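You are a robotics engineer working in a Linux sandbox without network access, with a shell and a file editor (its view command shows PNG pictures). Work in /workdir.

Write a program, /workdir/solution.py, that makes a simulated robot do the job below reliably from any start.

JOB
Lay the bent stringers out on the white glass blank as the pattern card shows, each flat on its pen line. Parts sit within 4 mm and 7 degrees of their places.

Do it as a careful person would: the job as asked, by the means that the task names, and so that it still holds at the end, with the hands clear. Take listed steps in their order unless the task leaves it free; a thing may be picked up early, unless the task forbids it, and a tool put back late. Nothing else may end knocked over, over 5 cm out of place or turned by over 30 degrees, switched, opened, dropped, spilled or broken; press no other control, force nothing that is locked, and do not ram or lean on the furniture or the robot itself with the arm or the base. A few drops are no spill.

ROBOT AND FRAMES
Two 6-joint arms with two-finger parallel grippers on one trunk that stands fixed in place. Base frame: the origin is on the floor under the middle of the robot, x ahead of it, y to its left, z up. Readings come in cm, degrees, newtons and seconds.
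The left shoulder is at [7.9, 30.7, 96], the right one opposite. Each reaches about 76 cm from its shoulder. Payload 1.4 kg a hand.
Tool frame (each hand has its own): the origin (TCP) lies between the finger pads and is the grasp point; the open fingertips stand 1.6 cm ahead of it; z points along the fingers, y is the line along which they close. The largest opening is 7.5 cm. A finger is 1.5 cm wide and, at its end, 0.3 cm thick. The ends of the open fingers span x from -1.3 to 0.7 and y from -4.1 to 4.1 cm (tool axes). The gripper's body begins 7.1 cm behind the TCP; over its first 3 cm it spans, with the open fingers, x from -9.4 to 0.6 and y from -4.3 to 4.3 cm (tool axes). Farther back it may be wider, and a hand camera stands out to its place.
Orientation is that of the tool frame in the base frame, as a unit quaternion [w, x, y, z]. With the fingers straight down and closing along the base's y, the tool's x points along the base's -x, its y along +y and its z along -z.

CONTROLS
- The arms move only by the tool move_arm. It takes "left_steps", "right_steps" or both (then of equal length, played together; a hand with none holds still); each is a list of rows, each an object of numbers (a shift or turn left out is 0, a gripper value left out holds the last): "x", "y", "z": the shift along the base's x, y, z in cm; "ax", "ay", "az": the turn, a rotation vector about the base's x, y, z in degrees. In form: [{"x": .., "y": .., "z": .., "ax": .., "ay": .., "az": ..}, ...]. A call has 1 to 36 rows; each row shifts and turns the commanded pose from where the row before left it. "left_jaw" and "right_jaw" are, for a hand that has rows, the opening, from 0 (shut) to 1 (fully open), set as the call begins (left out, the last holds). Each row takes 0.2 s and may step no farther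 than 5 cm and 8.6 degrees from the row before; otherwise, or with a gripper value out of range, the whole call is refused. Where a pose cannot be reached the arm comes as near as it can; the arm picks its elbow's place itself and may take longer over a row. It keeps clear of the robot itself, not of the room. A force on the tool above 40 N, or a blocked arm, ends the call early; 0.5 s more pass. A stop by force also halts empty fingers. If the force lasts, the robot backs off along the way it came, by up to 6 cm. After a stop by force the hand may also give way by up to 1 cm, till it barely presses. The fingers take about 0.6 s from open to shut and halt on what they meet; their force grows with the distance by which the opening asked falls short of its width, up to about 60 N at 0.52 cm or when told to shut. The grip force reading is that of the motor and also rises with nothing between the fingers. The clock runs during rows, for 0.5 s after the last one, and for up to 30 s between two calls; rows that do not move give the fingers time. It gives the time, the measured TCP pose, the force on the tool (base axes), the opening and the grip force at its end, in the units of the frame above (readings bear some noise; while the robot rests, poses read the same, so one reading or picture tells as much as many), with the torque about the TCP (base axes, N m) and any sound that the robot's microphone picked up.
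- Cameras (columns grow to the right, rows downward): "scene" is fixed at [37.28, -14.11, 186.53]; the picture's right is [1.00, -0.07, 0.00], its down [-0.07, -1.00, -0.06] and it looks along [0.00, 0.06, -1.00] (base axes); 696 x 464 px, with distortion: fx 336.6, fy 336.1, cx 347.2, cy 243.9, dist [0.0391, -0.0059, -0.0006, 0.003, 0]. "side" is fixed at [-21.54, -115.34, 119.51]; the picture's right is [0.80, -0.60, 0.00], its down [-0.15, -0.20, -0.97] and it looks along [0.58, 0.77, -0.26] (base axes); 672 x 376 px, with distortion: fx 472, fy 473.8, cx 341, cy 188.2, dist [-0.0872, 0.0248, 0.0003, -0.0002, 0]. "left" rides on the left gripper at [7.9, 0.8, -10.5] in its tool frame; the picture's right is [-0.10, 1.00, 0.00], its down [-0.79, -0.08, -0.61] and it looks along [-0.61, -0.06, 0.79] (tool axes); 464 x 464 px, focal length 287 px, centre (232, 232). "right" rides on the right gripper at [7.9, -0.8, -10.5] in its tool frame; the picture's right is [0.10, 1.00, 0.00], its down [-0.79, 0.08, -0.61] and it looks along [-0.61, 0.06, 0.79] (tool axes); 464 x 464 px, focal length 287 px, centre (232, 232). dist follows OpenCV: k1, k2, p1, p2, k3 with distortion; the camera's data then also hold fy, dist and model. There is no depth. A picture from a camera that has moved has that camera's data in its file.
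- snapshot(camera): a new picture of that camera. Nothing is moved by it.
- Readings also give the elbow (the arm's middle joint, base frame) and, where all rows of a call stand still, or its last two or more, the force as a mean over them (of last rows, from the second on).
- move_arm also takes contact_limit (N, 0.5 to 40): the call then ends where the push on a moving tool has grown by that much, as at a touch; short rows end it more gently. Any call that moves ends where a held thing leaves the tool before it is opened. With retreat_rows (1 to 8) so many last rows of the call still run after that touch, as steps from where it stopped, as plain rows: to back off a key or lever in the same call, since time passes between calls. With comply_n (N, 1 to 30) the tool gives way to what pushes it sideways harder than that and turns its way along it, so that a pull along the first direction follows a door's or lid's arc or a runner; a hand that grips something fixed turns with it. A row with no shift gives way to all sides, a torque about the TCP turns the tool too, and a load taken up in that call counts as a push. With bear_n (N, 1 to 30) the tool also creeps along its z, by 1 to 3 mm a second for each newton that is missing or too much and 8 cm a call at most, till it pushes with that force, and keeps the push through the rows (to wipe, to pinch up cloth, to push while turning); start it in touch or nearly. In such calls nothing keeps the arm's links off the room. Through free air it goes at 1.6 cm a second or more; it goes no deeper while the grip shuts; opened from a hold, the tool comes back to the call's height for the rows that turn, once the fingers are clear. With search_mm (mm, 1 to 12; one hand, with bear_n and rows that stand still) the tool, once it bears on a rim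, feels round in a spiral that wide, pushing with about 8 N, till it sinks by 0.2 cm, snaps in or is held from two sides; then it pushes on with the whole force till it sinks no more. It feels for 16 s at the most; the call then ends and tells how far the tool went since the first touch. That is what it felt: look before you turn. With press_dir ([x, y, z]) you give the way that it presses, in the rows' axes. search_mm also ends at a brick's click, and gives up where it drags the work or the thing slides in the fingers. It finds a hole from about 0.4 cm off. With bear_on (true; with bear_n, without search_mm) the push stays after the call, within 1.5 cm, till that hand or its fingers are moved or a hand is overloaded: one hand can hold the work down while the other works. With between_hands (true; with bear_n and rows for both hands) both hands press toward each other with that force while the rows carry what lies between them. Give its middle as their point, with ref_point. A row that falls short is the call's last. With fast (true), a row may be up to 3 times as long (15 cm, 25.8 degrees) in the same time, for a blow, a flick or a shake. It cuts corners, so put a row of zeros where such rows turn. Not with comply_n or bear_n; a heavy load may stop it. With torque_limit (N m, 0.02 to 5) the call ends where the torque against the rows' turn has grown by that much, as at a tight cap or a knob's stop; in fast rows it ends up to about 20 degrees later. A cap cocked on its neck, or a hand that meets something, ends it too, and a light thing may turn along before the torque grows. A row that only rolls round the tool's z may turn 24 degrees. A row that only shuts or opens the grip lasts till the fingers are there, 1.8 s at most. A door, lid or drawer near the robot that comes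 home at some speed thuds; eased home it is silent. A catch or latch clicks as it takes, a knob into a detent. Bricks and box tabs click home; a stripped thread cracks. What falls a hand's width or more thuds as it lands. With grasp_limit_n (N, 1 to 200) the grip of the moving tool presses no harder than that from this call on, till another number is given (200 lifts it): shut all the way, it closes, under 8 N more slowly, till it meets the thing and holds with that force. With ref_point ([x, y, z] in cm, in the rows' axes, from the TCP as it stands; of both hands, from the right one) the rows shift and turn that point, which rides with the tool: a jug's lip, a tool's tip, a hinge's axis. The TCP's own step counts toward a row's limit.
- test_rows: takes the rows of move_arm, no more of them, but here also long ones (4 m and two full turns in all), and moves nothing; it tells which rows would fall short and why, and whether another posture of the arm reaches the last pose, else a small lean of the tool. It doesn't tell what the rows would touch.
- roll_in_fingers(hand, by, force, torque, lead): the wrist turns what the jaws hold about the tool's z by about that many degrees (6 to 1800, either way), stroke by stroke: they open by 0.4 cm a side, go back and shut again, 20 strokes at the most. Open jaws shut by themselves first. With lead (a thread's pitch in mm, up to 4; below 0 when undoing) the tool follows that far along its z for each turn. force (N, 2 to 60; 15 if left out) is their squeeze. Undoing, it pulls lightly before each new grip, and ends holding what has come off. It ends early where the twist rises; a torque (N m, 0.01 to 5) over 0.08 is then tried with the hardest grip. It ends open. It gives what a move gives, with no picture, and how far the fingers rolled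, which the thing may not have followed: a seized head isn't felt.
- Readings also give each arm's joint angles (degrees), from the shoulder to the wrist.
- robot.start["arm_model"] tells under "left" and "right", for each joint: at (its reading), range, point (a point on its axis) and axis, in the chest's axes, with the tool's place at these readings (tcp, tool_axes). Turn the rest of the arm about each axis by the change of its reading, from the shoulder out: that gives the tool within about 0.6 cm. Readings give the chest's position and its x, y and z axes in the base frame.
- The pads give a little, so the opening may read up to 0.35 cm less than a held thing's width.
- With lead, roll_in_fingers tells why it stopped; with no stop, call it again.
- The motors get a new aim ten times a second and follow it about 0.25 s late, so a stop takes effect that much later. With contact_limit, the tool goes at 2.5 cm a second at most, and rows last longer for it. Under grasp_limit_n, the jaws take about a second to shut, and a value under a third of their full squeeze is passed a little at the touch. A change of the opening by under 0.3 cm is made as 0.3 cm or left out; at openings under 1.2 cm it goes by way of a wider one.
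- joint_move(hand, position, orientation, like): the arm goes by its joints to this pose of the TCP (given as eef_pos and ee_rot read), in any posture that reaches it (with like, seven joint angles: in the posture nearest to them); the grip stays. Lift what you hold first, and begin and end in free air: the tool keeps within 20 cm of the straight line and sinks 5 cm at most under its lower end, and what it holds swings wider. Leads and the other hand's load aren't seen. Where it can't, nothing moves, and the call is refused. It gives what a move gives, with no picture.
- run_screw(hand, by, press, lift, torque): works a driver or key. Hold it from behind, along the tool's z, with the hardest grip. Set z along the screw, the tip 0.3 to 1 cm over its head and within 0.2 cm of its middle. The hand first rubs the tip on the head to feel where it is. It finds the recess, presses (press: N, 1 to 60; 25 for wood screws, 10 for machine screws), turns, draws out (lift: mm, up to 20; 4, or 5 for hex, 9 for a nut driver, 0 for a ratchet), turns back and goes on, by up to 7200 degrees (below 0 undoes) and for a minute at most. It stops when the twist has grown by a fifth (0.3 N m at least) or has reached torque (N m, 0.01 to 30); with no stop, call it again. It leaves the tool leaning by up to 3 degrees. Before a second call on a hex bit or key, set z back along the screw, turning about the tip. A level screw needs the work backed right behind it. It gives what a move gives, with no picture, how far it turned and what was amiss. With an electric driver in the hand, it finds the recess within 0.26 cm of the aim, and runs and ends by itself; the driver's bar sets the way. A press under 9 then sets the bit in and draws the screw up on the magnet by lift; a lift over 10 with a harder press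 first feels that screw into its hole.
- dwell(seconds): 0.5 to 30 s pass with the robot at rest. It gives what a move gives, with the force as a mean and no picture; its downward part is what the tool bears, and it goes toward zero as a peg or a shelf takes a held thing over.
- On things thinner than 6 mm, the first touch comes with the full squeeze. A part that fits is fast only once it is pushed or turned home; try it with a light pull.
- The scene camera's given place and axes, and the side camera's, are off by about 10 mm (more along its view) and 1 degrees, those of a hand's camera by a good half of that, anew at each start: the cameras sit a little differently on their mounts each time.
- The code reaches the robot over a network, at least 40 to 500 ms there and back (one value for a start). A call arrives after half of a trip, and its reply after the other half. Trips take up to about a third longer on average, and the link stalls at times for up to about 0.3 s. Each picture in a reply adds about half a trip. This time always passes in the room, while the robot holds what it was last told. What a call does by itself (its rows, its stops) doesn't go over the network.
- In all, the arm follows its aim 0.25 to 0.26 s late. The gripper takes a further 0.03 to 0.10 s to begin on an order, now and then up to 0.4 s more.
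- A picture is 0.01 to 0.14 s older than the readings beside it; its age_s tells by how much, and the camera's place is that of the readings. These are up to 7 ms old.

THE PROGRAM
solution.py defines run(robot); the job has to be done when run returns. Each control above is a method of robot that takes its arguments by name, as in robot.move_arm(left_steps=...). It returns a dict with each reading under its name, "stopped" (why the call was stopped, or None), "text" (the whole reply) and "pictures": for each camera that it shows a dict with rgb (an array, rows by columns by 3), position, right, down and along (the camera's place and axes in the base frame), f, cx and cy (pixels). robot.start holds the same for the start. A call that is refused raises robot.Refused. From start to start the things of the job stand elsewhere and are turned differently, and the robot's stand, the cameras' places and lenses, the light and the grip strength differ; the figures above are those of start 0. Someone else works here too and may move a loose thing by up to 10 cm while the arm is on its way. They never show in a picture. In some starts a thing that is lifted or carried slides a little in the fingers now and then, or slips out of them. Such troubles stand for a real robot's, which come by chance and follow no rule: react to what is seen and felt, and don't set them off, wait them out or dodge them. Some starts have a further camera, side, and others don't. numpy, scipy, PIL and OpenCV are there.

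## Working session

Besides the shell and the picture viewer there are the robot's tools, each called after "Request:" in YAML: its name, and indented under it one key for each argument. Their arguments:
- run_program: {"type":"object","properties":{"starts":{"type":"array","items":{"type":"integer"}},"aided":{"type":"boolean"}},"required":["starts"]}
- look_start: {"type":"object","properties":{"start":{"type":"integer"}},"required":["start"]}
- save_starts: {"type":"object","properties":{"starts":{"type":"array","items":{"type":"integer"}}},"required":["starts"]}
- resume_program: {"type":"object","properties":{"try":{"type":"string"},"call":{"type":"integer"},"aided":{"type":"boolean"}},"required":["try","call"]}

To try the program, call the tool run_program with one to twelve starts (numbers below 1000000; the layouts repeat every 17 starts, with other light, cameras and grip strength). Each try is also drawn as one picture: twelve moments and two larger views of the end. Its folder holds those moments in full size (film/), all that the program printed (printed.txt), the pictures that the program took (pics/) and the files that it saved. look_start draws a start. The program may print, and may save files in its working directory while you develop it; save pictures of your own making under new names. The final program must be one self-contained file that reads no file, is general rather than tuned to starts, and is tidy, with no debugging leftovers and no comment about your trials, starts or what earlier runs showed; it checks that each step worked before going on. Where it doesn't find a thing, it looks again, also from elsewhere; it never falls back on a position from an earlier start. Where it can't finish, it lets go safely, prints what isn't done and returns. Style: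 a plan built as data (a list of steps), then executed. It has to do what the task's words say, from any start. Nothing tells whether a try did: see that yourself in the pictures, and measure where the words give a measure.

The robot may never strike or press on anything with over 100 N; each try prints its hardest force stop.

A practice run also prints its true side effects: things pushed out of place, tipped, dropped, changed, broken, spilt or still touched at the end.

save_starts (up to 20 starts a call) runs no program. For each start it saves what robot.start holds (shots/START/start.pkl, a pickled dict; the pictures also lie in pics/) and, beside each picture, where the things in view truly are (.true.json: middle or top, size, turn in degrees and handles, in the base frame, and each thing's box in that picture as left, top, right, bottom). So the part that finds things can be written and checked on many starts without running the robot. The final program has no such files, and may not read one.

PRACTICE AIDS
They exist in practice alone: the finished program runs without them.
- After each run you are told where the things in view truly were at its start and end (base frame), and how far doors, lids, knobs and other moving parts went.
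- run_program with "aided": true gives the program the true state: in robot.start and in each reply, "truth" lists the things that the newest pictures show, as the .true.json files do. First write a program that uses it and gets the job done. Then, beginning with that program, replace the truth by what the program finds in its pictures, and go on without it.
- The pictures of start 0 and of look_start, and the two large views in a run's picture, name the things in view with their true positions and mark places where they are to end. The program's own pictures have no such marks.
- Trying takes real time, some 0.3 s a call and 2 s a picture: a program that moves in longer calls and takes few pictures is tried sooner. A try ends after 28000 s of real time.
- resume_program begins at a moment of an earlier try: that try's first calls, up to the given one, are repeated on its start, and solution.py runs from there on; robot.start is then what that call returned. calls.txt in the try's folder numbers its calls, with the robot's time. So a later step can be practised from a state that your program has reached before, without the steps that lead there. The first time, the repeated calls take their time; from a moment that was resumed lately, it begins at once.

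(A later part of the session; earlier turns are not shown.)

View /workdir/runs/025_start44/film.png

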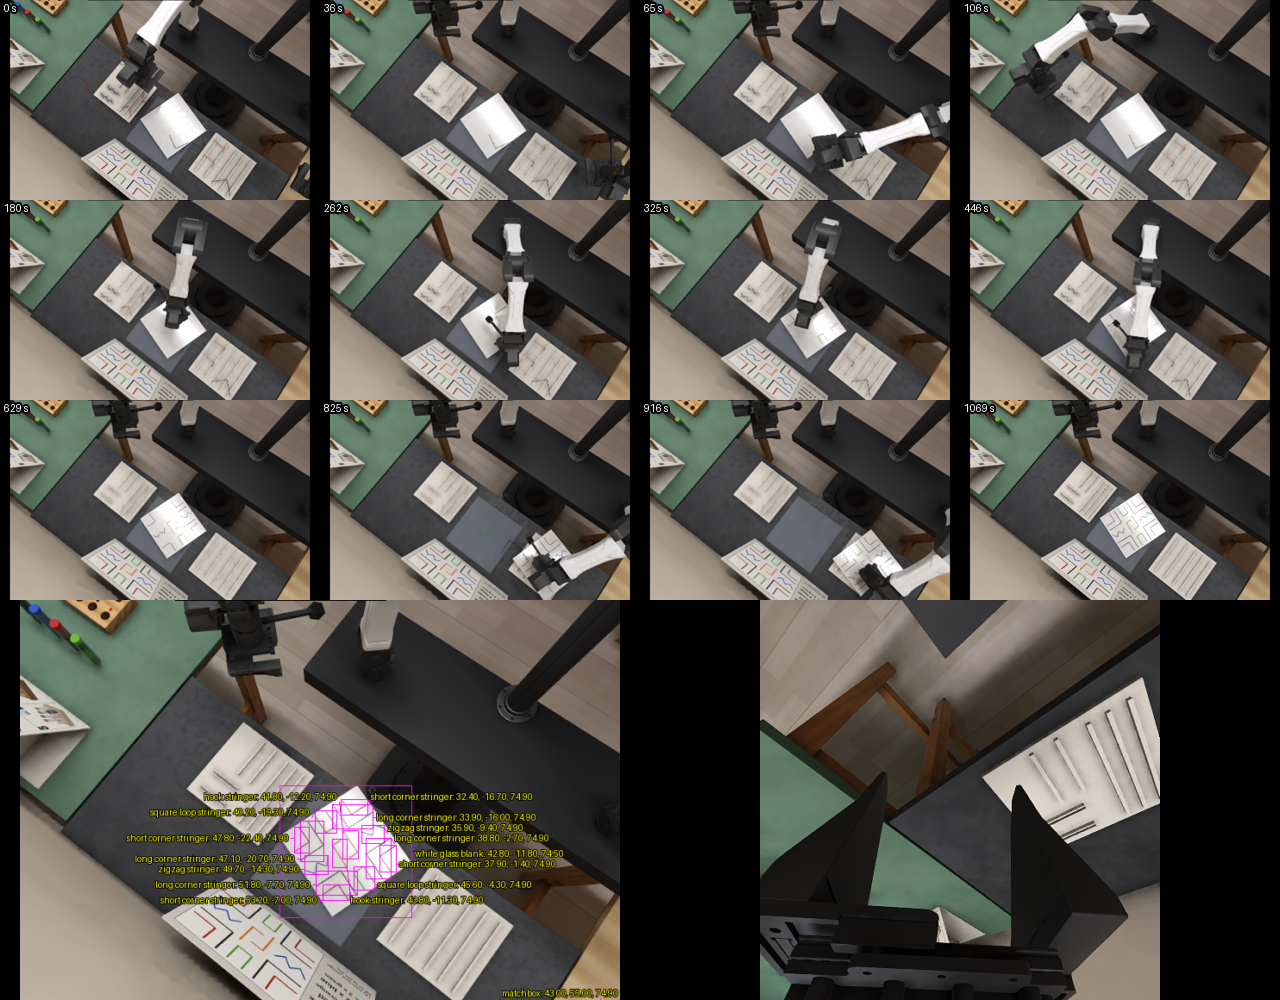

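```bash
cd /workdir/dev && cat build.sh && wc -l p*.py dbg.py && cat p7_job.py
```

```text
#!/bin/bash
# build.sh [extra files]: library -> lib.py ; library + extra -> ../solution.py
cd /workdir/dev; cat p[0-9]_*.py > lib.py; cat lib.py "$@" > ../solution.py
   174 p0_kin.py
    57 p1_model.py
   155 p2_view.py
   484 p3_world.py
   315 p4_parts.py
   203 p5_arm.py
   287 p6_grasp.py
   559 p7_job.py
    50 probe1.py
    41 probe2.py
    35 probe3.py
    21 probe4.py
    67 dbg.py
  2448 total


# ------------------------------------------------------------------ the job

# Where a hand looks from: ahead of and outward from the middle of a place, and from which direction (degrees).
SURVEY = [(0, -5, 0), (0, 8, -70), (-7, 14, -35), (8, 14, 20), (-6, 28, 0), (7, 27, -90), (-11, 38, 35), (-3, 46, -30),
          (10, 44, 10), (15, 33, 50), (17, 18, -20), (3, 30, 80), (-12, 22, -80), (-10, 3, -40), (11, 0, -45)]
OVERVIEW = [(ahead, out, turn) for out in (4, 22, 40) for ahead, turn in ((-6, 0), (4, -45))]
CLOSE_LOOK = [(0, 0, 0), (1, -1, -75), (-1, 1, 75), (0, 0, -35)]
WIDE_LOOK = [(6, 6, 10), (5, -6, -70), (-6, -6, -20), (-5, 6, 70), (0, 0, 40), (0, 0, -45)]
BLANK_LOOK = [(-3, 3, 20), (4, 4, -25), (0, 1, -80)]
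# Shift (cm) and turn (degrees) up to which a part counts as laid: at first, after several tries, and with the blank aside.
GOOD, FAIR, ROUGH = (0.24, 4.0), (0.32, 5.5), (0.7, 9.0)
# How far a part may have turned and shifted since it was last seen: loose, just laid, and in the fingers.
LOOSE = (0.03, 0.03, 0.08, 0.35, 0.35, 0.05)
LAID = (0.005, 0.005, 0.08, 0.3, 0.3, 0.02)
HELD = (0.2, 0.08, 0.015, 0.35, 0.04, 0.08)
SQUEEZE = 18.0


class Moved(Trouble):
    """The blank or a slab does not show where it is thought to be."""

    def __init__(self, name):
        super().__init__(f"the {name if name == 'blank' else name + ' slab'} is not where it was")
        self.name = name


class Job:
    """What the robot knows of the work, and the steps that do it."""

    def __init__(self, robot):
        self.robot = robot
        self.world = World({hand: inv(read_pose(robot.start, hand)) @ View(robot.start["pictures"][hand]).T for hand in SIDE})
        self.arms = {hand: Arm(robot, self.world, hand) for hand in SIDE}
        self.parts, self.misses, self.tries, self.parkings = [], [], [0] * len(PATTERN), 0
        self.relief = self.blank = self.home = self.unseen = self.held = None
        self.poses, self.just_sought, self.checked, self.surveys = {}, set(), False, 0

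    # What is known

    def line(self, target):
        """Where the rod's middle belongs for one of the pattern's lines."""
        return apply(self.blank, PATTERN[target][1] + (0, 0, ROD))

    def aside(self):
        far, angle = gap(self.blank, self.home)
        return far > 2.5 or angle > 12

    def laid(self, limit=None):
        """The parts that lie on their lines, by line."""
        limits = [limit or (ROUGH if self.aside() else GOOD if tries < 3 else FAIR) for tries in self.tries]
        return {target: part for target, (kind, _) in enumerate(PATTERN) for part in self.parts
                if part.kind == kind and not part.stale and np.linalg.norm(part.T[:3, 3] - self.line(target).mean(0)) < 1.2
                and np.all(np.less(misfit(part, self.line(target)), limits[target]))}

    def free_lines(self):
        laid = self.laid()
        return [target for target in range(len(PATTERN)) if target not in laid]

    def lacking(self, kind):
        known = [part for part in self.parts if part.kind == kind and part.merit > 0.7 and len(self.misses_at(part)) < 3]
        return len(known) < sum(k == kind for k, _ in PATTERN)

    def pinned(self, part):
        P = apply(inv(self.blank), part.points())
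        under = abs(P[:, :2]).max(1) < BLANK_HALF - 0.15
        return under.any() and P[under, 2].max() < -0.35

    def in_the_way(self, part):
        """Whether the part lies on the blank, or where the blank is to go back to."""
        return min(beyond_blank(B, part.points()).min() for B in (self.blank, self.home)) < 0.3 and not self.pinned(part)

    def others(self, part):
        return [other for other in self.parts if other is not part]

    def misses_at(self, part):
        return [tool for kind, tool in self.misses if kind == part.kind and line_distance(tool[:2, 3], part.line()[:, :2]) < 2]

    def carrier(self, part):
        """The name of the blank or slab that a part wholly lies on, or None."""
        for name, T in self.poses.items():
            P = apply(inv(T), part.line())
            if abs(P[:, :2]).max() < BLANK_HALF and P[:, 2].max() > -0.35:
                return name
        return None

    def follow_things(self):
        """Takes over the blank's and slabs' poses from the world's model; the parts that lie on them go along."""
        now = {name: self.world.pose(name) for name in MOVABLE}
        for part, name in zip(self.parts, map(self.carrier, self.parts)):
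            if name:
                part.T = now[name] @ inv(self.poses[name]) @ part.T
        self.poses, self.blank = now, now["blank"]

    # Looking

    def use(self, hand):
        """The arm, once the other one is out of its way."""
        for arm in self.arms.values():
            if arm.hand != hand and gap(arm.tool(), arm.rest)[0] > 4:
                arm.travel(arm.rest, JAW)
        return self.arms[hand]

    def tour(self, hand, middle, stations, distance):
        """Pictures from stations round a place."""
        arm, views = self.use(hand), []
        for ahead, out, azimuth in stations:
            target = np.r_[middle[:2] + (ahead, SIDE[hand] * out), TABLE + 1]
            T = arm.look_pose(target, distance, SIDE[hand] * math.radians(azimuth))
            if T is not None:
                with contextlib.suppress(FellShort):
                    arm.travel(T, JAW)
                    views.append(arm.picture())
        return views

    def both_tour(self, middle, stations, distance):
        away_first = sorted(SIDE, key=lambda hand: -gap(self.arms[hand].tool(), self.arms[hand].rest)[0])
        return [view for hand in away_first for view in self.tour(hand, middle, stations, distance)]

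    def locate(self, view):
        """Works out where a view was taken from, and follows small shifts of things; gives how their edges fit."""
        rods, P = [part.line() for part in self.parts], apply(self.blank, PEN[0])
        bare = np.all([line_distance(P, line) > 0.45 for line in rods] + [np.ones(len(P))], 0)
        self.world.things["blank"].pen = [a[bare] for a in PEN]
        fix = self.world.locate(view, TRIALS, rods)
        note("locate", view, fix)
        if not any(astray(*fix.fit[name], 60, 0.5) for name in MOVABLE):
            self.world.learn(fix)
            self.follow_things()
        return fix.fit

    def look(self, arm, at_blank=False):
        """A located picture from where the arm stands; the arm is aimed by it from then on."""
        view = arm.picture()
        fit, due = self.locate(view)["blank"]
        if at_blank and astray(fit, due):
            raise Moved("blank")
        arm.error = view.T @ inv(self.world.mount(arm.hand)) @ inv(self.world.tool(arm.hand, view.joints))
        self.relief = Relief(self.world)
        mark_rods(view, self.relief)
        note("look", view)
        return view

    def take_in(self, views, middle, reach):
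        """Brings what is known of the parts within a rectangle into line with the located views."""
        self.relief, laid = Relief(self.world), self.laid().values()
        for view in views:
            mark_rods(view, self.relief)

        def inside(part):
            return np.all(abs(part.T[:2, 3] - middle[:2]) < reach)

        def borne_out(part):
            legs, against = (part.fit(views, spread=LAID) if part in laid else part.fit(views)).support(views)
            return against < 0.2 * legs.sum() + 0.3 and (part not in laid or legs.sum() > 2)

        kept = [part for part in self.parts if not inside(part) or not part.stale and borne_out(part)]
        found = find_parts(views, self.relief, middle[:2] - reach - 5, middle[:2] + reach + 5, [p for p in kept if not p.stale])
        self.parts = found + [old for old in kept if not old.stale or not any(
            new.kind == old.kind and gap(new.T, old.T)[0] < 2.5 for new in found)]
        for part in self.parts:
            part.fresh = inside(part) and np.max(reach) < 7
        for part in found:
            part.stale = part.merit < 0.7 and not part.fresh
        note("parts", self, views)

    def study(self, views, middle, reach):
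        """Makes sure that the blank and the slabs lie where they did, and takes in what the views show."""
        fits = [self.locate(view) for view in views]
        for name in MOVABLE:
            if fits and name not in self.just_sought and astray(*np.sum([fit[name] for fit in fits], 0), 100):
                raise Moved(name)
        self.take_in(views, middle, np.array(reach))

    def seek(self, part):
        """Looks closely where a part was, and farther round if it has gone."""
        middle, hand = part.T[:3, 3], "left" if part.T[1, 3] > 0 else "right"
        self.study(self.tour(hand, middle, CLOSE_LOOK, 20), middle, 5)
        if self.lacking(part.kind) and not any(p.kind == part.kind and p.fresh for p in self.parts
                                                           if p not in self.laid().values()):
            self.study(self.tour(hand, middle, WIDE_LOOK, 25), middle, 13)

    def find(self, name, guess, reach):
        """Finds the blank or a slab anew, within some cm of a guess, and looks over what lies on and round it."""
        middle = guess[:3, 3]
        views = self.tour(name, middle, WIDE_LOOK, 27) if name in SIDE else self.both_tour(middle, BLANK_LOOK, 27)
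        for view in views:
            self.world.hide_robot(view, 3)
        T, score = refine_search(self.world, name, views, guess, (reach, reach), np.linspace(-3, 3, 15) * reach)
        note("find", name, T[:3, 3], score)
        if score > 0.45:
            self.world.move(name, T)
            self.follow_things()
        elif name == "blank":
            raise Moved(name)
        for view in views + views:
            self.locate(view)
        self.just_sought.add(name)
        self.study(views, self.poses[name][:3, 3], 14)

    # Planning the moves

    def moves_to_lines(self, grasps, free, others):
        """For each free line the best move that lays the part on it, clear of the other parts, or None."""
        moves = []
        for target in free:
            goals = [goal for goal in ways_to_lie(grasps.part, self.line(target))
                     if all(goal.distance(other) > 0.7 or self.pinned(other) for other in others)]
            for goal in goals:
                goal.target = target
            moves.append(grasps.best(goals, others))
        return moves

    def parking_move(self, grasps, free):
        """The best move that sets a part down out of the way, where it can be taken again for a free line."""
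        part, others, moves = grasps.part, self.others(grasps.part), []
        clearing, aside = self.in_the_way(part), self.aside()

        def allowed(P):
            return ((not clearing and not aside or min(beyond_blank(B, P).min() for B in (self.blank, self.home)) > 2)
                    and all(line_distance(P[:, :2], other.line()[:, :2]).min() > 1.6 for other in others))

        for goal in parking_places(part, self.relief, allowed):
            move = grasps.best([goal], others)
            onward = move and cheapest(self.moves_to_lines(Grasps(goal, others, self.relief, []), free, []))
            if onward or move and clearing:
                moves.append(move._replace(cost=move.cost + (onward.cost if onward else 10) + 3))
                if len(moves) == 15:
                    break
        return cheapest(moves)

    def lateness(self, part):
        """What speaks for leaving a part till later: others lie on it, it is in nobody's way, or it is doubtful."""
        heights = [other.height_over(part) for other in self.others(part) if not self.pinned(other)]
        return (sum(np.interp(h, (-0.1, 0.15), (0, 12)) for h in heights if h is not None)
                + 6 * (not self.in_the_way(part)) + self.doubt(part))

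    def doubt(self, part):
        return 40 * max(0, 0.7 - part.merit) + 2 * len(self.misses_at(part))

    def next_move(self):
        """The move to make next, or None if no known part can be brought nearer to its place."""
        self.relief, laid, options = Relief(self.world), self.laid(), []
        for kind in SHAPES:
            free = [t for t, (k, _) in enumerate(PATTERN) if k == kind and t not in laid and self.tries[t] < 8]
            loose = [part for part in self.parts if part.kind == kind and part not in laid.values()
                     and not self.pinned(part) and len(self.misses_at(part)) < (6 if part.merit > 0.7 else 2)]
            if free and loose:
                grasps = [Grasps(part, self.others(part), self.relief, self.misses_at(part)) for part in loose]
                table = [self.moves_to_lines(g, free, self.others(g.part)) for g in grasps]
                costs = np.array([[(move.cost if move else 12) + self.doubt(part) - 4 * (misfit(part, self.line(t))[0] < 1.5)
                                   for t, move in zip(free, moves)] for part, moves in zip(loose, table)])
                options += [(self.lateness(loose[i]) + min(costs[i, j], 5.5), grasps[i], table[i][j], table[i], free)
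                            for i, j in zip(*linear_sum_assignment(costs))]
        for _, grasps, move, moves, free in sorted(options, key=lambda option: option[0]):
            if move is None or move.cost > 5:
                move, unhindered = cheapest(moves), cheapest(self.moves_to_lines(grasps, free, []))
                if self.parkings < 14 and (not unhindered or unhindered.cost > 5 or not move and self.in_the_way(grasps.part)):
                    move = cheapest([move, self.parking_move(grasps, free)])
            if move:
                return move
        return None

    # Moving one part

    def open_up(self, arm, T):
        """The opening that gives the camera the best view and still has room."""
        return JAW if arm.room([T])[0] > 1 else 3.5

    def check_hold(self, arm, part):
        if not 0.1 < arm.opening < 0.34:
            raise Trouble(f"the fingers do not hold the {part.kind} stringer; they are {arm.opening:.2f} cm apart")

    def pick(self, arm, move):
        """Pinches the part and lifts it; gives its pose in the tool and the frame of the pinch."""
        part, planned = move.part, move.part.T
        above = arm.cleared(raised(move.tool, HOVER))
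        arm.travel(above, self.open_up(arm, above))
        view = self.look(arm)
        share = part.track(view, LOOSE, pose(None, part.T[:3, 3]))
        note("pick", self, move, share, gap(planned, part.T))
        if share < 0.75 and not part.fresh:
            part.T, part.stale = planned, True
            raise Trouble(f"the {part.kind} stringer is not where it was")
        if share < 0.5:
            part.T = planned
        tool, pinch = (part.T @ inv(planned) @ T for T in (move.tool, move.grip))
        self.misses.append((part.kind, tool))
        for other in self.others(part):
            height = other.height_over(part)
            other.stale |= height is not None and height > -0.1 and not self.pinned(other)
            other.fresh = False
        part.stale, self.checked, self.just_sought = True, False, set()
        arm.jaws(move.opening)
        arm.slide(raised(tool, 1.4))
        arm.settle(raised(tool, 1.2), 0.2, 2)
        if move.pressed:
            arm.touch_down(tool)
        else:
            arm.nudge(tool, 0.6)
            arm.settle(tool, 0.15, 3)
        arm.jaws(0, SQUEEZE)
        note("shut", arm, tool)
        self.check_hold(arm, part)
        along = (inv(pinch) @ arm.tool() @ inv(tool) @ pinch)[0, 3]
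        grip, pinch = inv(tool) @ pinch @ pose(None, (-along, 0, 0)) @ inv(pinch) @ part.T, inv(tool) @ pinch
        arm.load, self.held = apply(grip, part.shape), (arm, part, grip)
        arm.slide(raised(tool, 1.5), 0.5, still=0)
        arm.slide(arm.cleared(raised(tool, HOVER), 0), still=0)
        self.check_hold(arm, part)
        self.misses.pop()
        return grip, pinch

    def lay_pose(self, arm, goal, grip, planned):
        """The tool's pose that holds the part just over its goal, as level as the arm can."""
        for share in (1, 0.6, 0.3, 0):
            R = between(planned, goal.T @ inv(grip), share)[:3, :3]
            lack = goal.T[:3, :3] @ (R @ grip[:3, :3]).T
            R = rz(math.atan2(lack[1, 0] - lack[0, 1], lack[0, 0] + lack[1, 1])) @ R
            T = pose(R, goal.T[:3, 3] - R @ grip[:3, 3])
            lowest = np.vstack([apply(T, fingertips(LET_GO)), apply(T @ grip, goal.shape) - (0, 0, ROD)])
            T = raised(T, DROP - ROD - (apply(inv(goal.T), lowest)[:, 2] * np.sign(goal.T[2, 2])).min())
            if ik(arm.hand, T)[1] > 0.05 and R[2, 2] < -0.6 and arm.room([T], LET_GO)[0] > 0:
                break
        return T

    def place(self, arm, move, grip, pinch):
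        """Carries the held part over its goal, aims by what the camera shows, lets it go and sees how it lies."""
        part, goal, before = move.part, move.goal, self.blank
        planned, on_blank = goal.T @ inv(grip), inv(before) @ goal.T
        T = self.lay_pose(arm, goal, grip, planned)
        arm.travel(arm.cleared(raised(T, HOVER), 0), onward=raised(T, 2.0))
        for attempt in range(5):
            self.check_hold(arm, part)
            part.T = arm.tool() @ grip
            view = self.look(arm, goal.target is not None)
            part.T = arm.tool() @ grip
            share = part.track(view, np.multiply(HELD, 0.4 if attempt else 1), arm.tool() @ pinch)
            if share < 0.6:
                part.T = arm.tool() @ grip
                share = part.track(view, np.multiply(HELD, 2.5), arm.tool() @ pinch)
            if share > 0.5:
                grip = inv(arm.tool()) @ part.T
            if goal.target is not None:
                goal.T = self.blank @ on_blank
            T = self.lay_pose(arm, goal, grip, planned)
            off = (arm.tool() @ grip - T @ grip)[:3, 3]
            note("hover", arm, share, off, gap(arm.tool(), T), grip)
            allowed = 0.4 if goal.target is None else 0.12 + 0.02 * attempt
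            if np.linalg.norm(off[:2]) < allowed and off[2] < 0.2 and gap(arm.tool(), T)[1] < 2.5 or attempt == 4:
                break
            if off[2] > 0.8:
                arm.nudge(raised(T, 0.4))
            arm.settle(T, 0.08, 3)
        arm.jaws(LET_GO, SQUEEZE)
        arm.load, self.held, part.T = arm.load[:0], None, goal.T
        above = arm.cleared(raised(T, HOVER))
        arm.nudge(raised(arm.tool(), 1.2), 0.5, still=0)
        arm.slide(above, still=0)
        arm.jaws(self.open_up(arm, above))
        view = self.look(arm)
        share = part.track(view, LOOSE if goal.target is None else LAID, pose(None, part.T[:3, 3]))
        part.stale, part.fresh, part.merit = share < 0.7, False, 1.0
        note("laid", self, move, share)

    def transfer(self, move):
        arm = self.use(move.hand)
        grip, pinch = self.pick(arm, move)
        if move.goal.target is None:
            self.parkings += 1
        else:
            self.tries[move.goal.target] += 1
        self.place(arm, move, grip, pinch)

    def let_go(self):
        """Sets down what the fingers hold, opens them and lifts them clear."""
        if self.held:
            (arm, part, grip), self.held = self.held, None
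            part.T, low = arm.tool() @ grip, np.vstack([underside(LET_GO, 0.3), arm.load])
            if arm.opening > 0.1:
                arm.slide(raised(arm.tool(), 0.3 - headroom(arm.tool()[None], low, self.relief)[0]))
            part.T = raised(part.T, self.relief.height(part.points()).max() + ROD - part.T[2, 3])
        for arm in self.arms.values():
            arm.load = arm.load[:0]
            if arm.opening < LET_GO - 0.2:
                arm.jaws(LET_GO, SQUEEZE)
            if gap(arm.cleared(arm.tool()), arm.tool())[0] > 0.6:
                arm.slide(arm.cleared(arm.tool()), 1.0)

    def attempt(self, action, *details):
        """Does something; after a trouble it lets go, finds the blank again if need be, and tells so."""
        try:
            return action(*details)
        except (Trouble, self.robot.Refused) as trouble:
            print("Trouble:", trouble)
            try:
                self.let_go()
                if isinstance(trouble, Moved):
                    aside = self.aside()
                    self.find(trouble.name, self.poses[trouble.name], 12)
                    self.home = self.home if aside else self.blank
            except (Trouble, self.robot.Refused) as further:
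                print("Trouble:", further)
            return False

    def advance(self):
        """Makes the next move, or takes the look that it needs; tells whether nothing is left to do."""
        move, wanted = self.next_move(), [PATTERN[target][0] for target in self.free_lines()]
        for part in self.parts:
            if part.stale and (self.in_the_way(part) or (part is move.part if move else part.kind in wanted)):
                self.seek(part)
                return False
        if move:
            self.transfer(move)
        return not move

    # Moving the blank

    def aside_pose(self):
        """The place for the blank that bares the most of what it has hidden so far, or None."""
        (x, y, _), turn, options = self.home[:3, 3], heading(self.blank), []
        loose = np.vstack([part.points() for part in self.parts if part not in self.laid().values()] + [np.zeros(3)])
        for dx, dy in itertools.product(np.arange(-12, 5, 1.5), np.arange(-33, 34, 1.5)):
            B = planar(x + dx, y + dy, turn, TABLE + 1.5)
            corners, bared = apply(B, blank_grid(5)), (beyond_blank(B, self.unseen) > 1.5).sum()
            on_card = apply(inv(self.relief.card), corners)
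            if (bared > 5 and corners[:, 0].min() > BEAM[1, 0] + 0.5 and beyond_blank(B, loose).min() > 0.5
                    and not ((on_card[:, 0] > -1.5) & (abs(on_card[:, 1]) < CARD_HALF + 2)).any()):
                pitches = [hold_pitch(hand, (self.blank, B), self.relief.card) for hand in SIDE]
                if None not in pitches:
                    options.append((bared - 150 * sum(map(abs, pitches)) - 2 * abs(dx) - 0.1 * abs(dy), x + dx, y + dy))
        resting = (resting_blank(x, y, turn, self.relief) for _, x, y in sorted(options, reverse=True)[:80])
        return next((B for B, firm in resting if firm), None)

    def carry_blank(self, goal):
        """Squeezes the blank between both hands, lifts it and sets it down at the goal."""
        pitches = {arm: hold_pitch(hand, (self.blank, goal), self.relief.card) or 0.0 for hand, arm in self.arms.items()}
        for arm, pitch in pitches.items():
            arm.travel(raised(blank_hold(self.blank, arm.hand, pitch, 1.0), 4), JAW)
        for arm in pitches:
            self.look(arm, at_blank=True)
        start, self.checked = self.blank, False
        shares = np.linspace(0, 1, int(gap(start, goal)[0] / 3) + 2)
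        way = [low_pose(between(start, goal, share), self.relief) for share in (0, *shares, 1)]
        clasp, at, doubt = Clasp(pitches, self.relief), start, 7
        try:
            clasp.squeeze(start)
            for B in way:
                clasp.carry(B)
                at = B
            clasp.release(goal)
            doubt = 3
        except Trouble as trouble:
            print("Trouble:", trouble)
            goal = resting_blank(*at[:2, 3], heading(at), self.relief)[0]
        slide({arm: raised(arm.reading, 4) for arm in pitches}, 1.0)
        self.find("blank", goal, doubt)

    # The steps of the plan; each tells whether it worked

    def stand_aside(self):
        self.let_go()
        for arm in self.arms.values():
            arm.travel(arm.rest, JAW)
        return True

    def find_bench(self):
        """Finds the blank and the two slabs roughly, in the fixed camera's picture or else in the hands'."""
        layout = find_layout([View(self.robot.snapshot(camera="scene")["pictures"]["scene"])])
        if layout is None:
            views = self.both_tour(IN_FRONT, OVERVIEW, 32)
            for view in views:
                self.world.hide_robot(view, 22)
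            layout = find_layout(views)
        for name, (x, y, turn) in zip(("left", "blank", "right"), layout or ()):
            T = planar(x, y, turn - np.pi / 2, TABLE + (0.85 if name == "blank" else SLAB_THICK))
            self.world.put(name, blank_at(T, pen=False) if name == "blank" else slab_at(T))
        return layout is not None

    def survey(self):
        """Looks over the whole table, and works out where everything is."""
        views = self.both_tour(self.world.middle(), SURVEY, 26)
        build_world(self.world, views)
        self.follow_things()
        self.home, self.unseen = self.blank, apply(self.blank, blank_grid(1.0))
        self.take_in(views, self.world.middle() + (2.5, 0), np.array([19.5, 49]))
        return bool(self.parts)

    def lay_out(self):
        """Lays all the parts that are known and free on their lines."""
        return any(self.attempt(self.advance) for _ in range(60))

    def look_again(self):
        """If lines are free, and not for want of pinned parts, looks over the table anew and lays out what shows."""
        if not self.free_lines() or len(self.unseen) and any(map(self.pinned, self.parts)):
            return True
        self.surveys += 1
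        stations = [(ahead + 2 * (-1) ** self.surveys, out + 2, -azimuth) for ahead, out, azimuth in SURVEY]
        self.study(self.both_tour(self.world.middle(), stations, 24), self.world.middle() + (2.5, 0), (19.5, 49))
        return self.lay_out()

    def uncover(self):
        """While lines are bare, sets the blank aside and lays out what lay under it."""
        for _ in range(3):
            hidden = any(map(self.pinned, self.parts)) or any(map(self.lacking, SHAPES))
            goal = self.aside_pose() if hidden and len(self.laid(ROUGH)) < len(PATTERN) else None
            if goal is None:
                break
            self.carry_blank(goal)
            self.study(self.both_tour(self.home[:3, 3], WIDE_LOOK[:4], 24), self.home[:3, 3], 14)
            self.lay_out()
            self.unseen = self.unseen[beyond_blank(self.blank, self.unseen) < 1.5]
        return True

    def put_back(self):
        """Returns the blank to where it lay."""
        if self.aside():
            self.carry_blank(planar(*self.home[:2, 3], heading(self.home), TABLE + MAT_THICK + BLANK_THICK))
        return not self.aside()

    def check(self):
        """Looks at the laid parts from all sides, and sets right those that are off."""
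        if not self.checked:
            self.study(self.both_tour(self.blank[:3, 3], BLANK_LOOK, 22), self.blank[:3, 3], 13)
            self.checked = True
            note("check", self)
        return self.lay_out()

    def done(self):
        return self.checked and not self.free_lines()


PREPARE = [("move the hands aside", Job.stand_aside),
           ("find the blank and the slabs", Job.find_bench),
           ("survey the table", Job.survey)]
WORK = [("lay the stringers out", Job.lay_out),
        ("look again for missing stringers", Job.look_again),
        ("fetch stringers from under the blank", Job.uncover),
        ("put the blank back", Job.put_back),
        ("check the pattern", Job.check)]
PLAN = PREPARE + 3 * WORK


def run(robot):
    job = Job(robot)
    for name, step in PLAN:
        if job.done():
            break
        note("STEP", name)
        if not any(job.attempt(step, job) for _ in range(3)):
            print("Not done:", name)
            if (name, step) in PREPARE:
                break
    job.attempt(job.stand_aside)
    note("end", job)
    if job.blank is not None:
        for target in job.free_lines():
            print(f"Not done: a {PATTERN[target][0]} line has no stringer on it")
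```

```bash
cd /workdir/dev && cat p0_kin.py p1_model.py p2_view.py
```

```text
import contextlib
import itertools
import math
from collections import namedtuple
import numpy as np
import cv2
from scipy.optimize import linear_sum_assignment, linprog
from scipy.spatial import cKDTree
from scipy.spatial.transform import Rotation

def note(*a):
    pass


# ---------------------------------------------------------------- geometry


def rot(v):
    return cv2.Rodrigues(np.asarray(v, float))[0]


def rotvec(R):
    return Rotation.from_matrix(R).as_rotvec()


def rx(a):
    c, s = math.cos(a), math.sin(a)
    return np.array([[1, 0, 0], [0, c, -s], [0, s, c]])


def ry(a):
    c, s = math.cos(a), math.sin(a)
    return np.array([[c, 0, s], [0, 1, 0], [-s, 0, c]])


def rz(a):
    c, s = math.cos(a), math.sin(a)
    return np.array([[c, -s, 0], [s, c, 0], [0, 0, 1]])


def pose(R=None, p=(0, 0, 0)):
    T = np.eye(4)
    if R is not None:
        T[:3, :3] = R
    T[:3, 3] = p
    return T


def inv(T):
    return np.linalg.inv(T)


def apply(T, P):
    """Points carried by a pose, or by each of many poses."""
    shift = T[:3, 3] if T.ndim == 2 else T[:, None, :3, 3]
    return np.asarray(P, float) @ T[..., :3, :3].swapaxes(-1, -2) + shift


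def shifted(T, d):
    T = T.copy()
    T[..., :3, 3] += d
    return T


def raised(T, height):
    return shifted(T, np.multiply.outer(height, (0, 0, 1.0)))


def twist(x):
    """The pose for a rotation vector and a shift."""
    return pose(rot(x[:3]), x[3:6])


def poses_of(R, p):
    T = np.tile(np.eye(4), (len(R), 1, 1))
    T[:, :3, :3], T[:, :3, 3] = R, p
    return T


def between(a, b, t):
    """The pose at the share t of the straight way from a to b."""
    return pose(rot(t * rotvec(b[:3, :3] @ a[:3, :3].T)) @ a[:3, :3], (1 - t) * a[:3, 3] + t * b[:3, 3])


def gap(a, b):
    """How far two poses lie apart, in cm and in degrees."""
    return np.linalg.norm(a[:3, 3] - b[:3, 3]), math.degrees(np.linalg.norm(rotvec(b[:3, :3] @ a[:3, :3].T)))


def adjoint(T):
    """Carries a small turn and shift from the frame T to the world's origin."""
    R = T[:3, :3]
    return np.block([[R, np.zeros((3, 3))], [np.cross(T[:3, 3], R.T).T, R]])


def unit(v):
    return np.asarray(v, float) / (np.linalg.norm(v) + 1e-12)


def units(V):
    return V / (np.linalg.norm(V, axis=-1, keepdims=True) + 1e-12)


def wrap(a):
    return (a + np.pi) % (2 * np.pi) - np.pi


# -------------------------------------------------------------- kinematics

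DOWN = np.diag([-1.0, 1.0, -1.0])
SIDE = {"left": 1, "right": -1}
UPPER, FORE, FORE_UP, WRIST, HAND, CRANK = 26.4, 24.5, 6.0, 7.4, 16.63, 4.4
BEAM = np.array([[-20.0, -42.0, 78.0], [16.2, 42.0, 85.0]])
SHOULDER, SHOULDER_RADIUS = np.array([[6.0, 30.0, 85.0], [6.0, 30.0, 101.0]]), 5.0
LIMITS = {hand: np.radians([yaw, (-88, 118), (-88, 85), (-178, -2), (-88, 88), (-118, 118)])
          for hand, yaw in (("left", (-173, 148)), ("right", (-148, 173)))}


def links(hand, a):
    """Points on the six joint axes, the axes, and the tool's pose."""
    p0 = np.array([6.0, 30.0 * SIDE[hand], 96.0])
    R0 = rz(a[0])
    p1 = p0 + 2.0 * R0[:, 0]
    p2 = p1 + UPPER * (R0 @ ry(a[1]))[:, 2]
    p3 = p2 + R0 @ ry(a[1] + a[2]) @ (FORE, 0, FORE_UP)
    R3 = R0 @ ry(a[1] + a[2] + a[3])
    p4 = p3 - WRIST * R3[:, 2]
    R5 = R3 @ rx(a[4]) @ rz(a[5])
    tool = pose(R5 @ DOWN, p4 + R5 @ (-CRANK, 0, -HAND))
    return (np.array([p0, p1, p2, p3, p4, p4]),
            np.array([R0[:, 2], R0[:, 1], R0[:, 1], R0[:, 1], R3[:, 0], R5[:, 2]]), tool)


def fk(hand, a):
    return links(hand, a)[2]


def ik(hand, T):
    """Joint angles for one or many tool poses, and how far (radians) they stay from the nearest limit."""
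    R5 = T[..., :3, :3] @ DOWN
    x, y, z = (T[..., :3, 3] + R5 @ (CRANK, 0, HAND) - (6.0, 30.0 * SIDE[hand], 96.0)).T
    yaw = np.arctan2(y, x)
    across = np.cos(yaw) * R5[..., 1, :].T - np.sin(yaw) * R5[..., 0, :].T
    side, roll = -np.arcsin(np.clip(across[2], -1, 1)), np.arctan2(across[0], across[1])
    pitch = np.arctan2(np.cos(yaw) * R5[..., 0, 2] + np.sin(yaw) * R5[..., 1, 2], R5[..., 2, 2])
    r, z = np.hypot(x, y) - 2.0 + WRIST * np.sin(pitch), z + WRIST * np.cos(pitch)
    fore = math.hypot(FORE, FORE_UP)
    beyond = np.hypot(r, z) - (UPPER + fore - 0.001)
    d = np.maximum(np.hypot(r, z) - np.maximum(beyond, 0), 3.0)
    shoulder = np.arctan2(r, z) - np.arccos((UPPER ** 2 + d * d - fore ** 2) / (2 * UPPER * d))
    slope = np.arctan2(z - UPPER * np.cos(shoulder), r - UPPER * np.sin(shoulder))
    elbow = math.atan2(FORE_UP, FORE) - slope - shoulder
    a = np.array([yaw, shoulder, elbow, pitch - shoulder - elbow, side, roll]).T
    low, high = LIMITS[hand].T
    return a, np.minimum(np.minimum(a - low, high - a).min(-1), -0.08 * beyond)


def gravity_torques(hand, a):
    """The torque (N m) that the arm's own weight puts on each joint."""
    points, axes, tool = links(hand, a)
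    places = np.array([(points[1] + points[2]) / 2, (points[2] + points[3]) / 2, (points[3] + points[4]) / 2,
                       apply(tool, (-CRANK, 0, -15)), apply(tool, (-3.5, 0, -9))])
    arms = places[None] - points[:, None]
    turning = arms[..., 0] * axes[:, 1:2] - arms[..., 1] * axes[:, 0:1]
    return np.triu(turning * (1.47, 0.98, 0.47, 0.4, 0.7), -1).sum(1) * 0.0981


ZEROED = {hand: np.radians([-2.4 * s, 28.2, 3.6, -33.3, -5 * s, -3.3 * s]) for hand, s in SIDE.items()}
ZEROED_LOAD = {hand: gravity_torques(hand, a) for hand, a in ZEROED.items()}


def added_load(hand, a):
    """The joints' load beyond that of the posture in which the arm reads its tool's place truly."""
    return gravity_torques(hand, a) - ZEROED_LOAD[hand]


# ------------------------------------------------- the things of the job

TABLE, TABLE_FRONT, TABLE_BACK, TABLE_HALF = 74.0, 18.3, 26.0, 54.5
IN_FRONT = np.array([42.0, -8.0])
ROD = 0.1
BLANK_HALF, BLANK_TOP, BLANK_THICK = 11.2, 11.15, 0.6
MAT_HALF, MAT_THICK = 13.0, 0.2
SLAB_HALF, SLAB_THICK, RIB_HEIGHT = (11.2, 10.8), 1.0, 0.7
RIBS = [[(x, 0, 0.3, 9.5) for x in (-8.5, -4.7, -0.9, 3.8, 8.6)],
        [(x, 0, 0.3, 9.5) for x in (-9.1, -6.6, -4.1)] + [(x, -4.75, 0.3, 5.25) for x in (0, 3.6)]
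        + [(5.0, y, 4.0, 0.2) for y in (3.18, 3.98, 7.98, 8.78)]]
CARD_HALF, CARD_HEIGHT, CARD_LEAN = 21.0, 29.7, math.radians(15)


def flat(points, z=0.0):
    points = np.asarray(points, float)
    return np.c_[points, np.full(len(points), z)]


def rectangle(hx, hy, z=0.0, centre=(0, 0)):
    """Closed outline, anticlockwise."""
    return flat(np.array([[hx, hy], [-hx, hy], [-hx, -hy], [hx, -hy], [hx, hy]]) + centre, z)


def pen_lines():
    """The pattern of the card in the blank's frame: (kind, polyline)."""
    lines = []
    for quarter in range(4):
        turn = rz(quarter * np.pi / 2)
        for kind, c in (("black", 3.6), ("red", 6.0)):
            lines.append((kind, flat([[10.4, c], [c, c], [c, 10.4]]) @ turn.T))
    for s in (1, -1):
        lines.append(("green", s * flat([[-1.4, 10.4], [-1.4, 5.8], [1.4, 5.8], [1.4, 10.4]])))
        lines.append(("orange", s * flat([[-2, -4], [-2, 2.2], [0.4, 2.2]])))
        lines.append(("blue", s * flat([[-10.4, 1], [-8.8, -1], [-7.2, 1], [-5.6, -1], [-4, 1]])))
    return lines


PATTERN = pen_lines()


def along_lines(lines, step, margin):
    """Evenly spaced points on polylines, with their directions and the number of their leg."""
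    points, ways, legs = [], [], []
    for line in lines:
        for a, b in zip(line, line[1:]):
            length = np.linalg.norm(b - a)
            t = np.linspace(margin, length - margin, max(2, round((length - 2 * margin) / step) + 1))
            points.append(a + t[:, None] * unit(b - a))
            ways.append(np.tile(unit(b - a), (len(t), 1)))
            legs.append(np.full(len(t), len(legs)))
    return np.vstack(points), np.vstack(ways), np.concatenate(legs)


PEN = along_lines([line for _, line in PATTERN], 0.5, 0.35)[:2]


# ---------------------------------------------------------------- pictures


class View:
    """A picture with its camera; T is the camera's pose in the world."""

    def __init__(self, picture):
        self.rgb = np.ascontiguousarray(picture["rgb"])
        axes = np.array([picture["right"], picture["down"], picture["along"]], float).T
        u, _, v = np.linalg.svd(axes)
        self.T = pose(u @ v, picture["position"])
        self.f = np.array([picture["f"], picture.get("fy", picture["f"])])
        self.centre = np.array([picture["cx"], picture["cy"]]) - 0.5
        self.dist = picture.get("dist")
        grey = self.rgb.astype(np.float32).mean(2)
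        self.log = np.log(cv2.GaussianBlur(grey, (0, 0), 0.6) + 8)
        self.hidden = np.zeros(grey.shape, np.uint8)

    def project(self, P, T=None):
        T = self.T if T is None else T
        Q = (np.asarray(P) - T[:3, 3]) @ T[:3, :3]
        xy = Q[..., :2] / np.maximum(Q[..., 2:], 0.5)
        if self.dist is not None:
            k1, k2, p1, p2, k3 = self.dist
            x, y = np.clip(xy[..., 0], -1.6, 1.6), np.clip(xy[..., 1], -1.6, 1.6)
            r = x * x + y * y
            g = 1 + r * (k1 + r * (k2 + r * k3))
            xy = np.stack([x * g + 2 * p1 * x * y + p2 * (r + 2 * x * x),
                           y * g + p1 * (r + 2 * y * y) + 2 * p2 * x * y], -1)
        return xy * self.f + self.centre

    def rays(self):
        """The way that each pixel of a hand camera looks."""
        u, v = np.meshgrid(*((np.arange(n) - c) / f for n, c, f in zip(self.log.shape[::-1], self.centre, self.f)))
        return np.dstack([u, v, np.ones_like(u)]) @ self.T[:3, :3].T

    def draw(self, mask, line, width):
        """Marks where a polyline shows."""
        if ((line - self.T[:3, 3]) @ self.T[:3, 2]).min() > 3:
            cv2.polylines(mask, [np.round(self.project(line)).astype(np.int32)], False, 1, max(width, 2))


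def disc(radius):
    return cv2.getStructuringElement(cv2.MORPH_ELLIPSE, (2 * radius + 1,) * 2)


def blur(image, sigma):
    return cv2.GaussianBlur(image, (0, 0), sigma)


def sample(image, uv, outside=np.nan, nearest=False):
    """The image's values at pixel places of any shape (..., 2)."""
    places = uv.reshape(-1, 2).astype(np.float32)
    count = len(places)
    places = np.vstack([places, np.zeros((-count % 1024 + 1024, 2), np.float32)]).reshape(-1, 1024, 2)
    values = cv2.remap(image, places, None, cv2.INTER_NEAREST if nearest else cv2.INTER_LINEAR,
                       borderMode=cv2.BORDER_CONSTANT, borderValue=(float(outside),) * 4)
    return values.reshape((-1,) + image.shape[2:])[:count].reshape(uv.shape[:-1] + image.shape[2:])


def find_squares(views, middle=IN_FRONT, reach=72.0, count=8):
    """Bright squares of the blank's size on a dark ground: (score, x, y, turn), best first."""
    scale, half = 3, 11.1
    g = np.arange(-reach, reach, 1 / scale)
    grid = np.stack(np.meshgrid(g, g, indexing="ij"), -1)
    h, n = round(half * scale), round(2 * half * scale) - 4
    found = []
    for turn in np.radians(np.arange(-45, 45, 2.5)):
        P = grid @ rz(turn)[:2, :2].T + middle
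        P = np.dstack([P, np.full(P.shape[:2], TABLE + 0.9)])
        steps = np.zeros((4,) + P.shape[:2], np.float32)
        for view in views:
            uv = view.project(P)
            top = sample(view.log, uv)
            top[sample(view.hidden, uv, 1, True) > 0] = np.nan
            for k, (axis, s) in enumerate(((0, 1), (0, -1), (1, 1), (1, -1))):
                step = np.roll(top, 2 * s, axis) - np.roll(top, -2 * s, axis)
                steps[k] = np.fmax(steps[k], np.clip((step - 0.2) / 0.5, 0, 1))
        score = sum(np.roll(cv2.blur(steps[k], (n, 1) if axis == 0 else (1, n)), -s * h, axis)
                    for k, (axis, s) in enumerate(((0, 1), (0, -1), (1, 1), (1, -1)))) / 4
        score = cv2.blur(score, (3, 3))
        peaks = np.argwhere((score >= cv2.dilate(score, np.ones((21, 21), np.uint8))) & (score > 0.3))
        found += [(float(score[i, j]), P[i, j, 0], P[i, j, 1], turn) for i, j in peaks]
    best = []
    for square in sorted(found, reverse=True):
        if len(best) < count and all(math.dist(square[1:3], b[1:3]) > 17 for b in best):
            best.append(square)
    return best


def find_layout(views):
    """The left slab, the blank and the right slab as (x, y, turn), or None."""
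    best = None
    for trio in itertools.combinations(sorted(find_squares(views), key=lambda s: -s[2]), 3):
        if all(19 < a[2] - b[2] < 46 and abs(a[1] - b[1]) < 20 for a, b in zip(trio, trio[1:])):
            score = sum(s[0] for s in trio)
            if best is None or score > best[0]:
                best = score, [s[1:] for s in trio]
    return best[1] if best and best[0] > 1.6 else None


class Across:
    """Cuts through a picture, square to given 3D lines, in steps of half a pixel."""

    def __init__(self, view, P, ways, reach, T=None, spread=2):
        self.view = view
        self.uv = view.project(P, T)
        along = units(view.project(P + 0.05 * ways, T) - self.uv)
        self.normal = np.c_[-along[:, 1], along[:, 0]]
        self.offsets = np.arange(-2 * reach, 2 * reach + 1) / 2
        self.line = self.uv[:, None] + self.normal[:, None] * self.offsets[:, None]
        self.places = self.line[:, :, None] + along[:, None, None] * np.arange(-spread, spread + 1)[:, None]

    def sums(self, image, blind):
        """Running sums of the image and of its blind pixels along each cut."""
        values = sample(image, self.places, 0).mean(2)
        unseen = sample(blind, self.line, 1, True) > 0
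        return [np.cumsum(np.pad(v, ((0, 0), (1, 0))), 1, dtype=np.float32) for v in (values, unseen)]

    def window(self, sums, first, last):
        """The mean from first to last (in steps, for each cut) round every place; nan where blind."""
        k = np.arange(len(self.offsets))
        low, high = k + np.reshape(first, (-1, 1)), k + np.reshape(last, (-1, 1)) + 1
        outside = (low < 0) | (high > len(k))
        rows = np.arange(len(self.uv))[:, None]
        total, unseen = (s[rows, np.clip(high, 0, len(k))] - s[rows, np.clip(low, 0, len(k))] for s in sums)
        return np.where(outside | (unseen > 0), np.nan, total / (high - low))

    def band(self, sums, width):
        """How far a band of that width (pixels) stands out above both its sides, and above their mean."""
        h = np.clip(np.round(width - 0.5), 1, 24).astype(int)
        middle = self.window(sums, -h, h)
        left, right = self.window(sums, -h - 5, -h - 3), self.window(sums, h + 3, h + 5)
        return middle - np.maximum(left, right), middle - (left + right) / 2

    def peaks(self, response, allowed, reach):
        """For each cut the offset and height of the best peak within reach; height 0 where there is none."""
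        r = np.nan_to_num(response, nan=np.inf)
        peak = np.zeros(r.shape, bool)
        peak[:, 1:-1] = (r[:, 1:-1] >= r[:, :-2]) & (r[:, 1:-1] > r[:, 2:]) & np.isfinite(r[:, 1:-1])
        near = np.abs(self.offsets) / np.reshape(reach, (-1, 1))
        merit = np.where(peak & allowed & (near <= 1), response * (1 - 0.4 * near), 0)
        rows, j = np.arange(len(r)), np.clip(merit.argmax(1), 1, r.shape[1] - 2)
        a, b, c = (np.where(merit[rows, j] > 0, response[rows, j + d], 0) for d in (-1, 0, 1))
        return self.offsets[j] + 0.25 * (a - c) / np.minimum(a - 2 * b + c, -1e-9), b


def pixel_jacobian(view, T, P, normal):
    """How far points move along their picture normals for a small turn and shift about the world's origin."""
    Q = (P - T[:3, 3]) @ T[:3, :3]
    n = normal * view.f / Q[:, 2:]
    g = np.c_[n, -(n * Q[:, :2]).sum(1) / Q[:, 2]] @ T[:3, :3].T
    return np.c_[np.cross(P, g), g]
```

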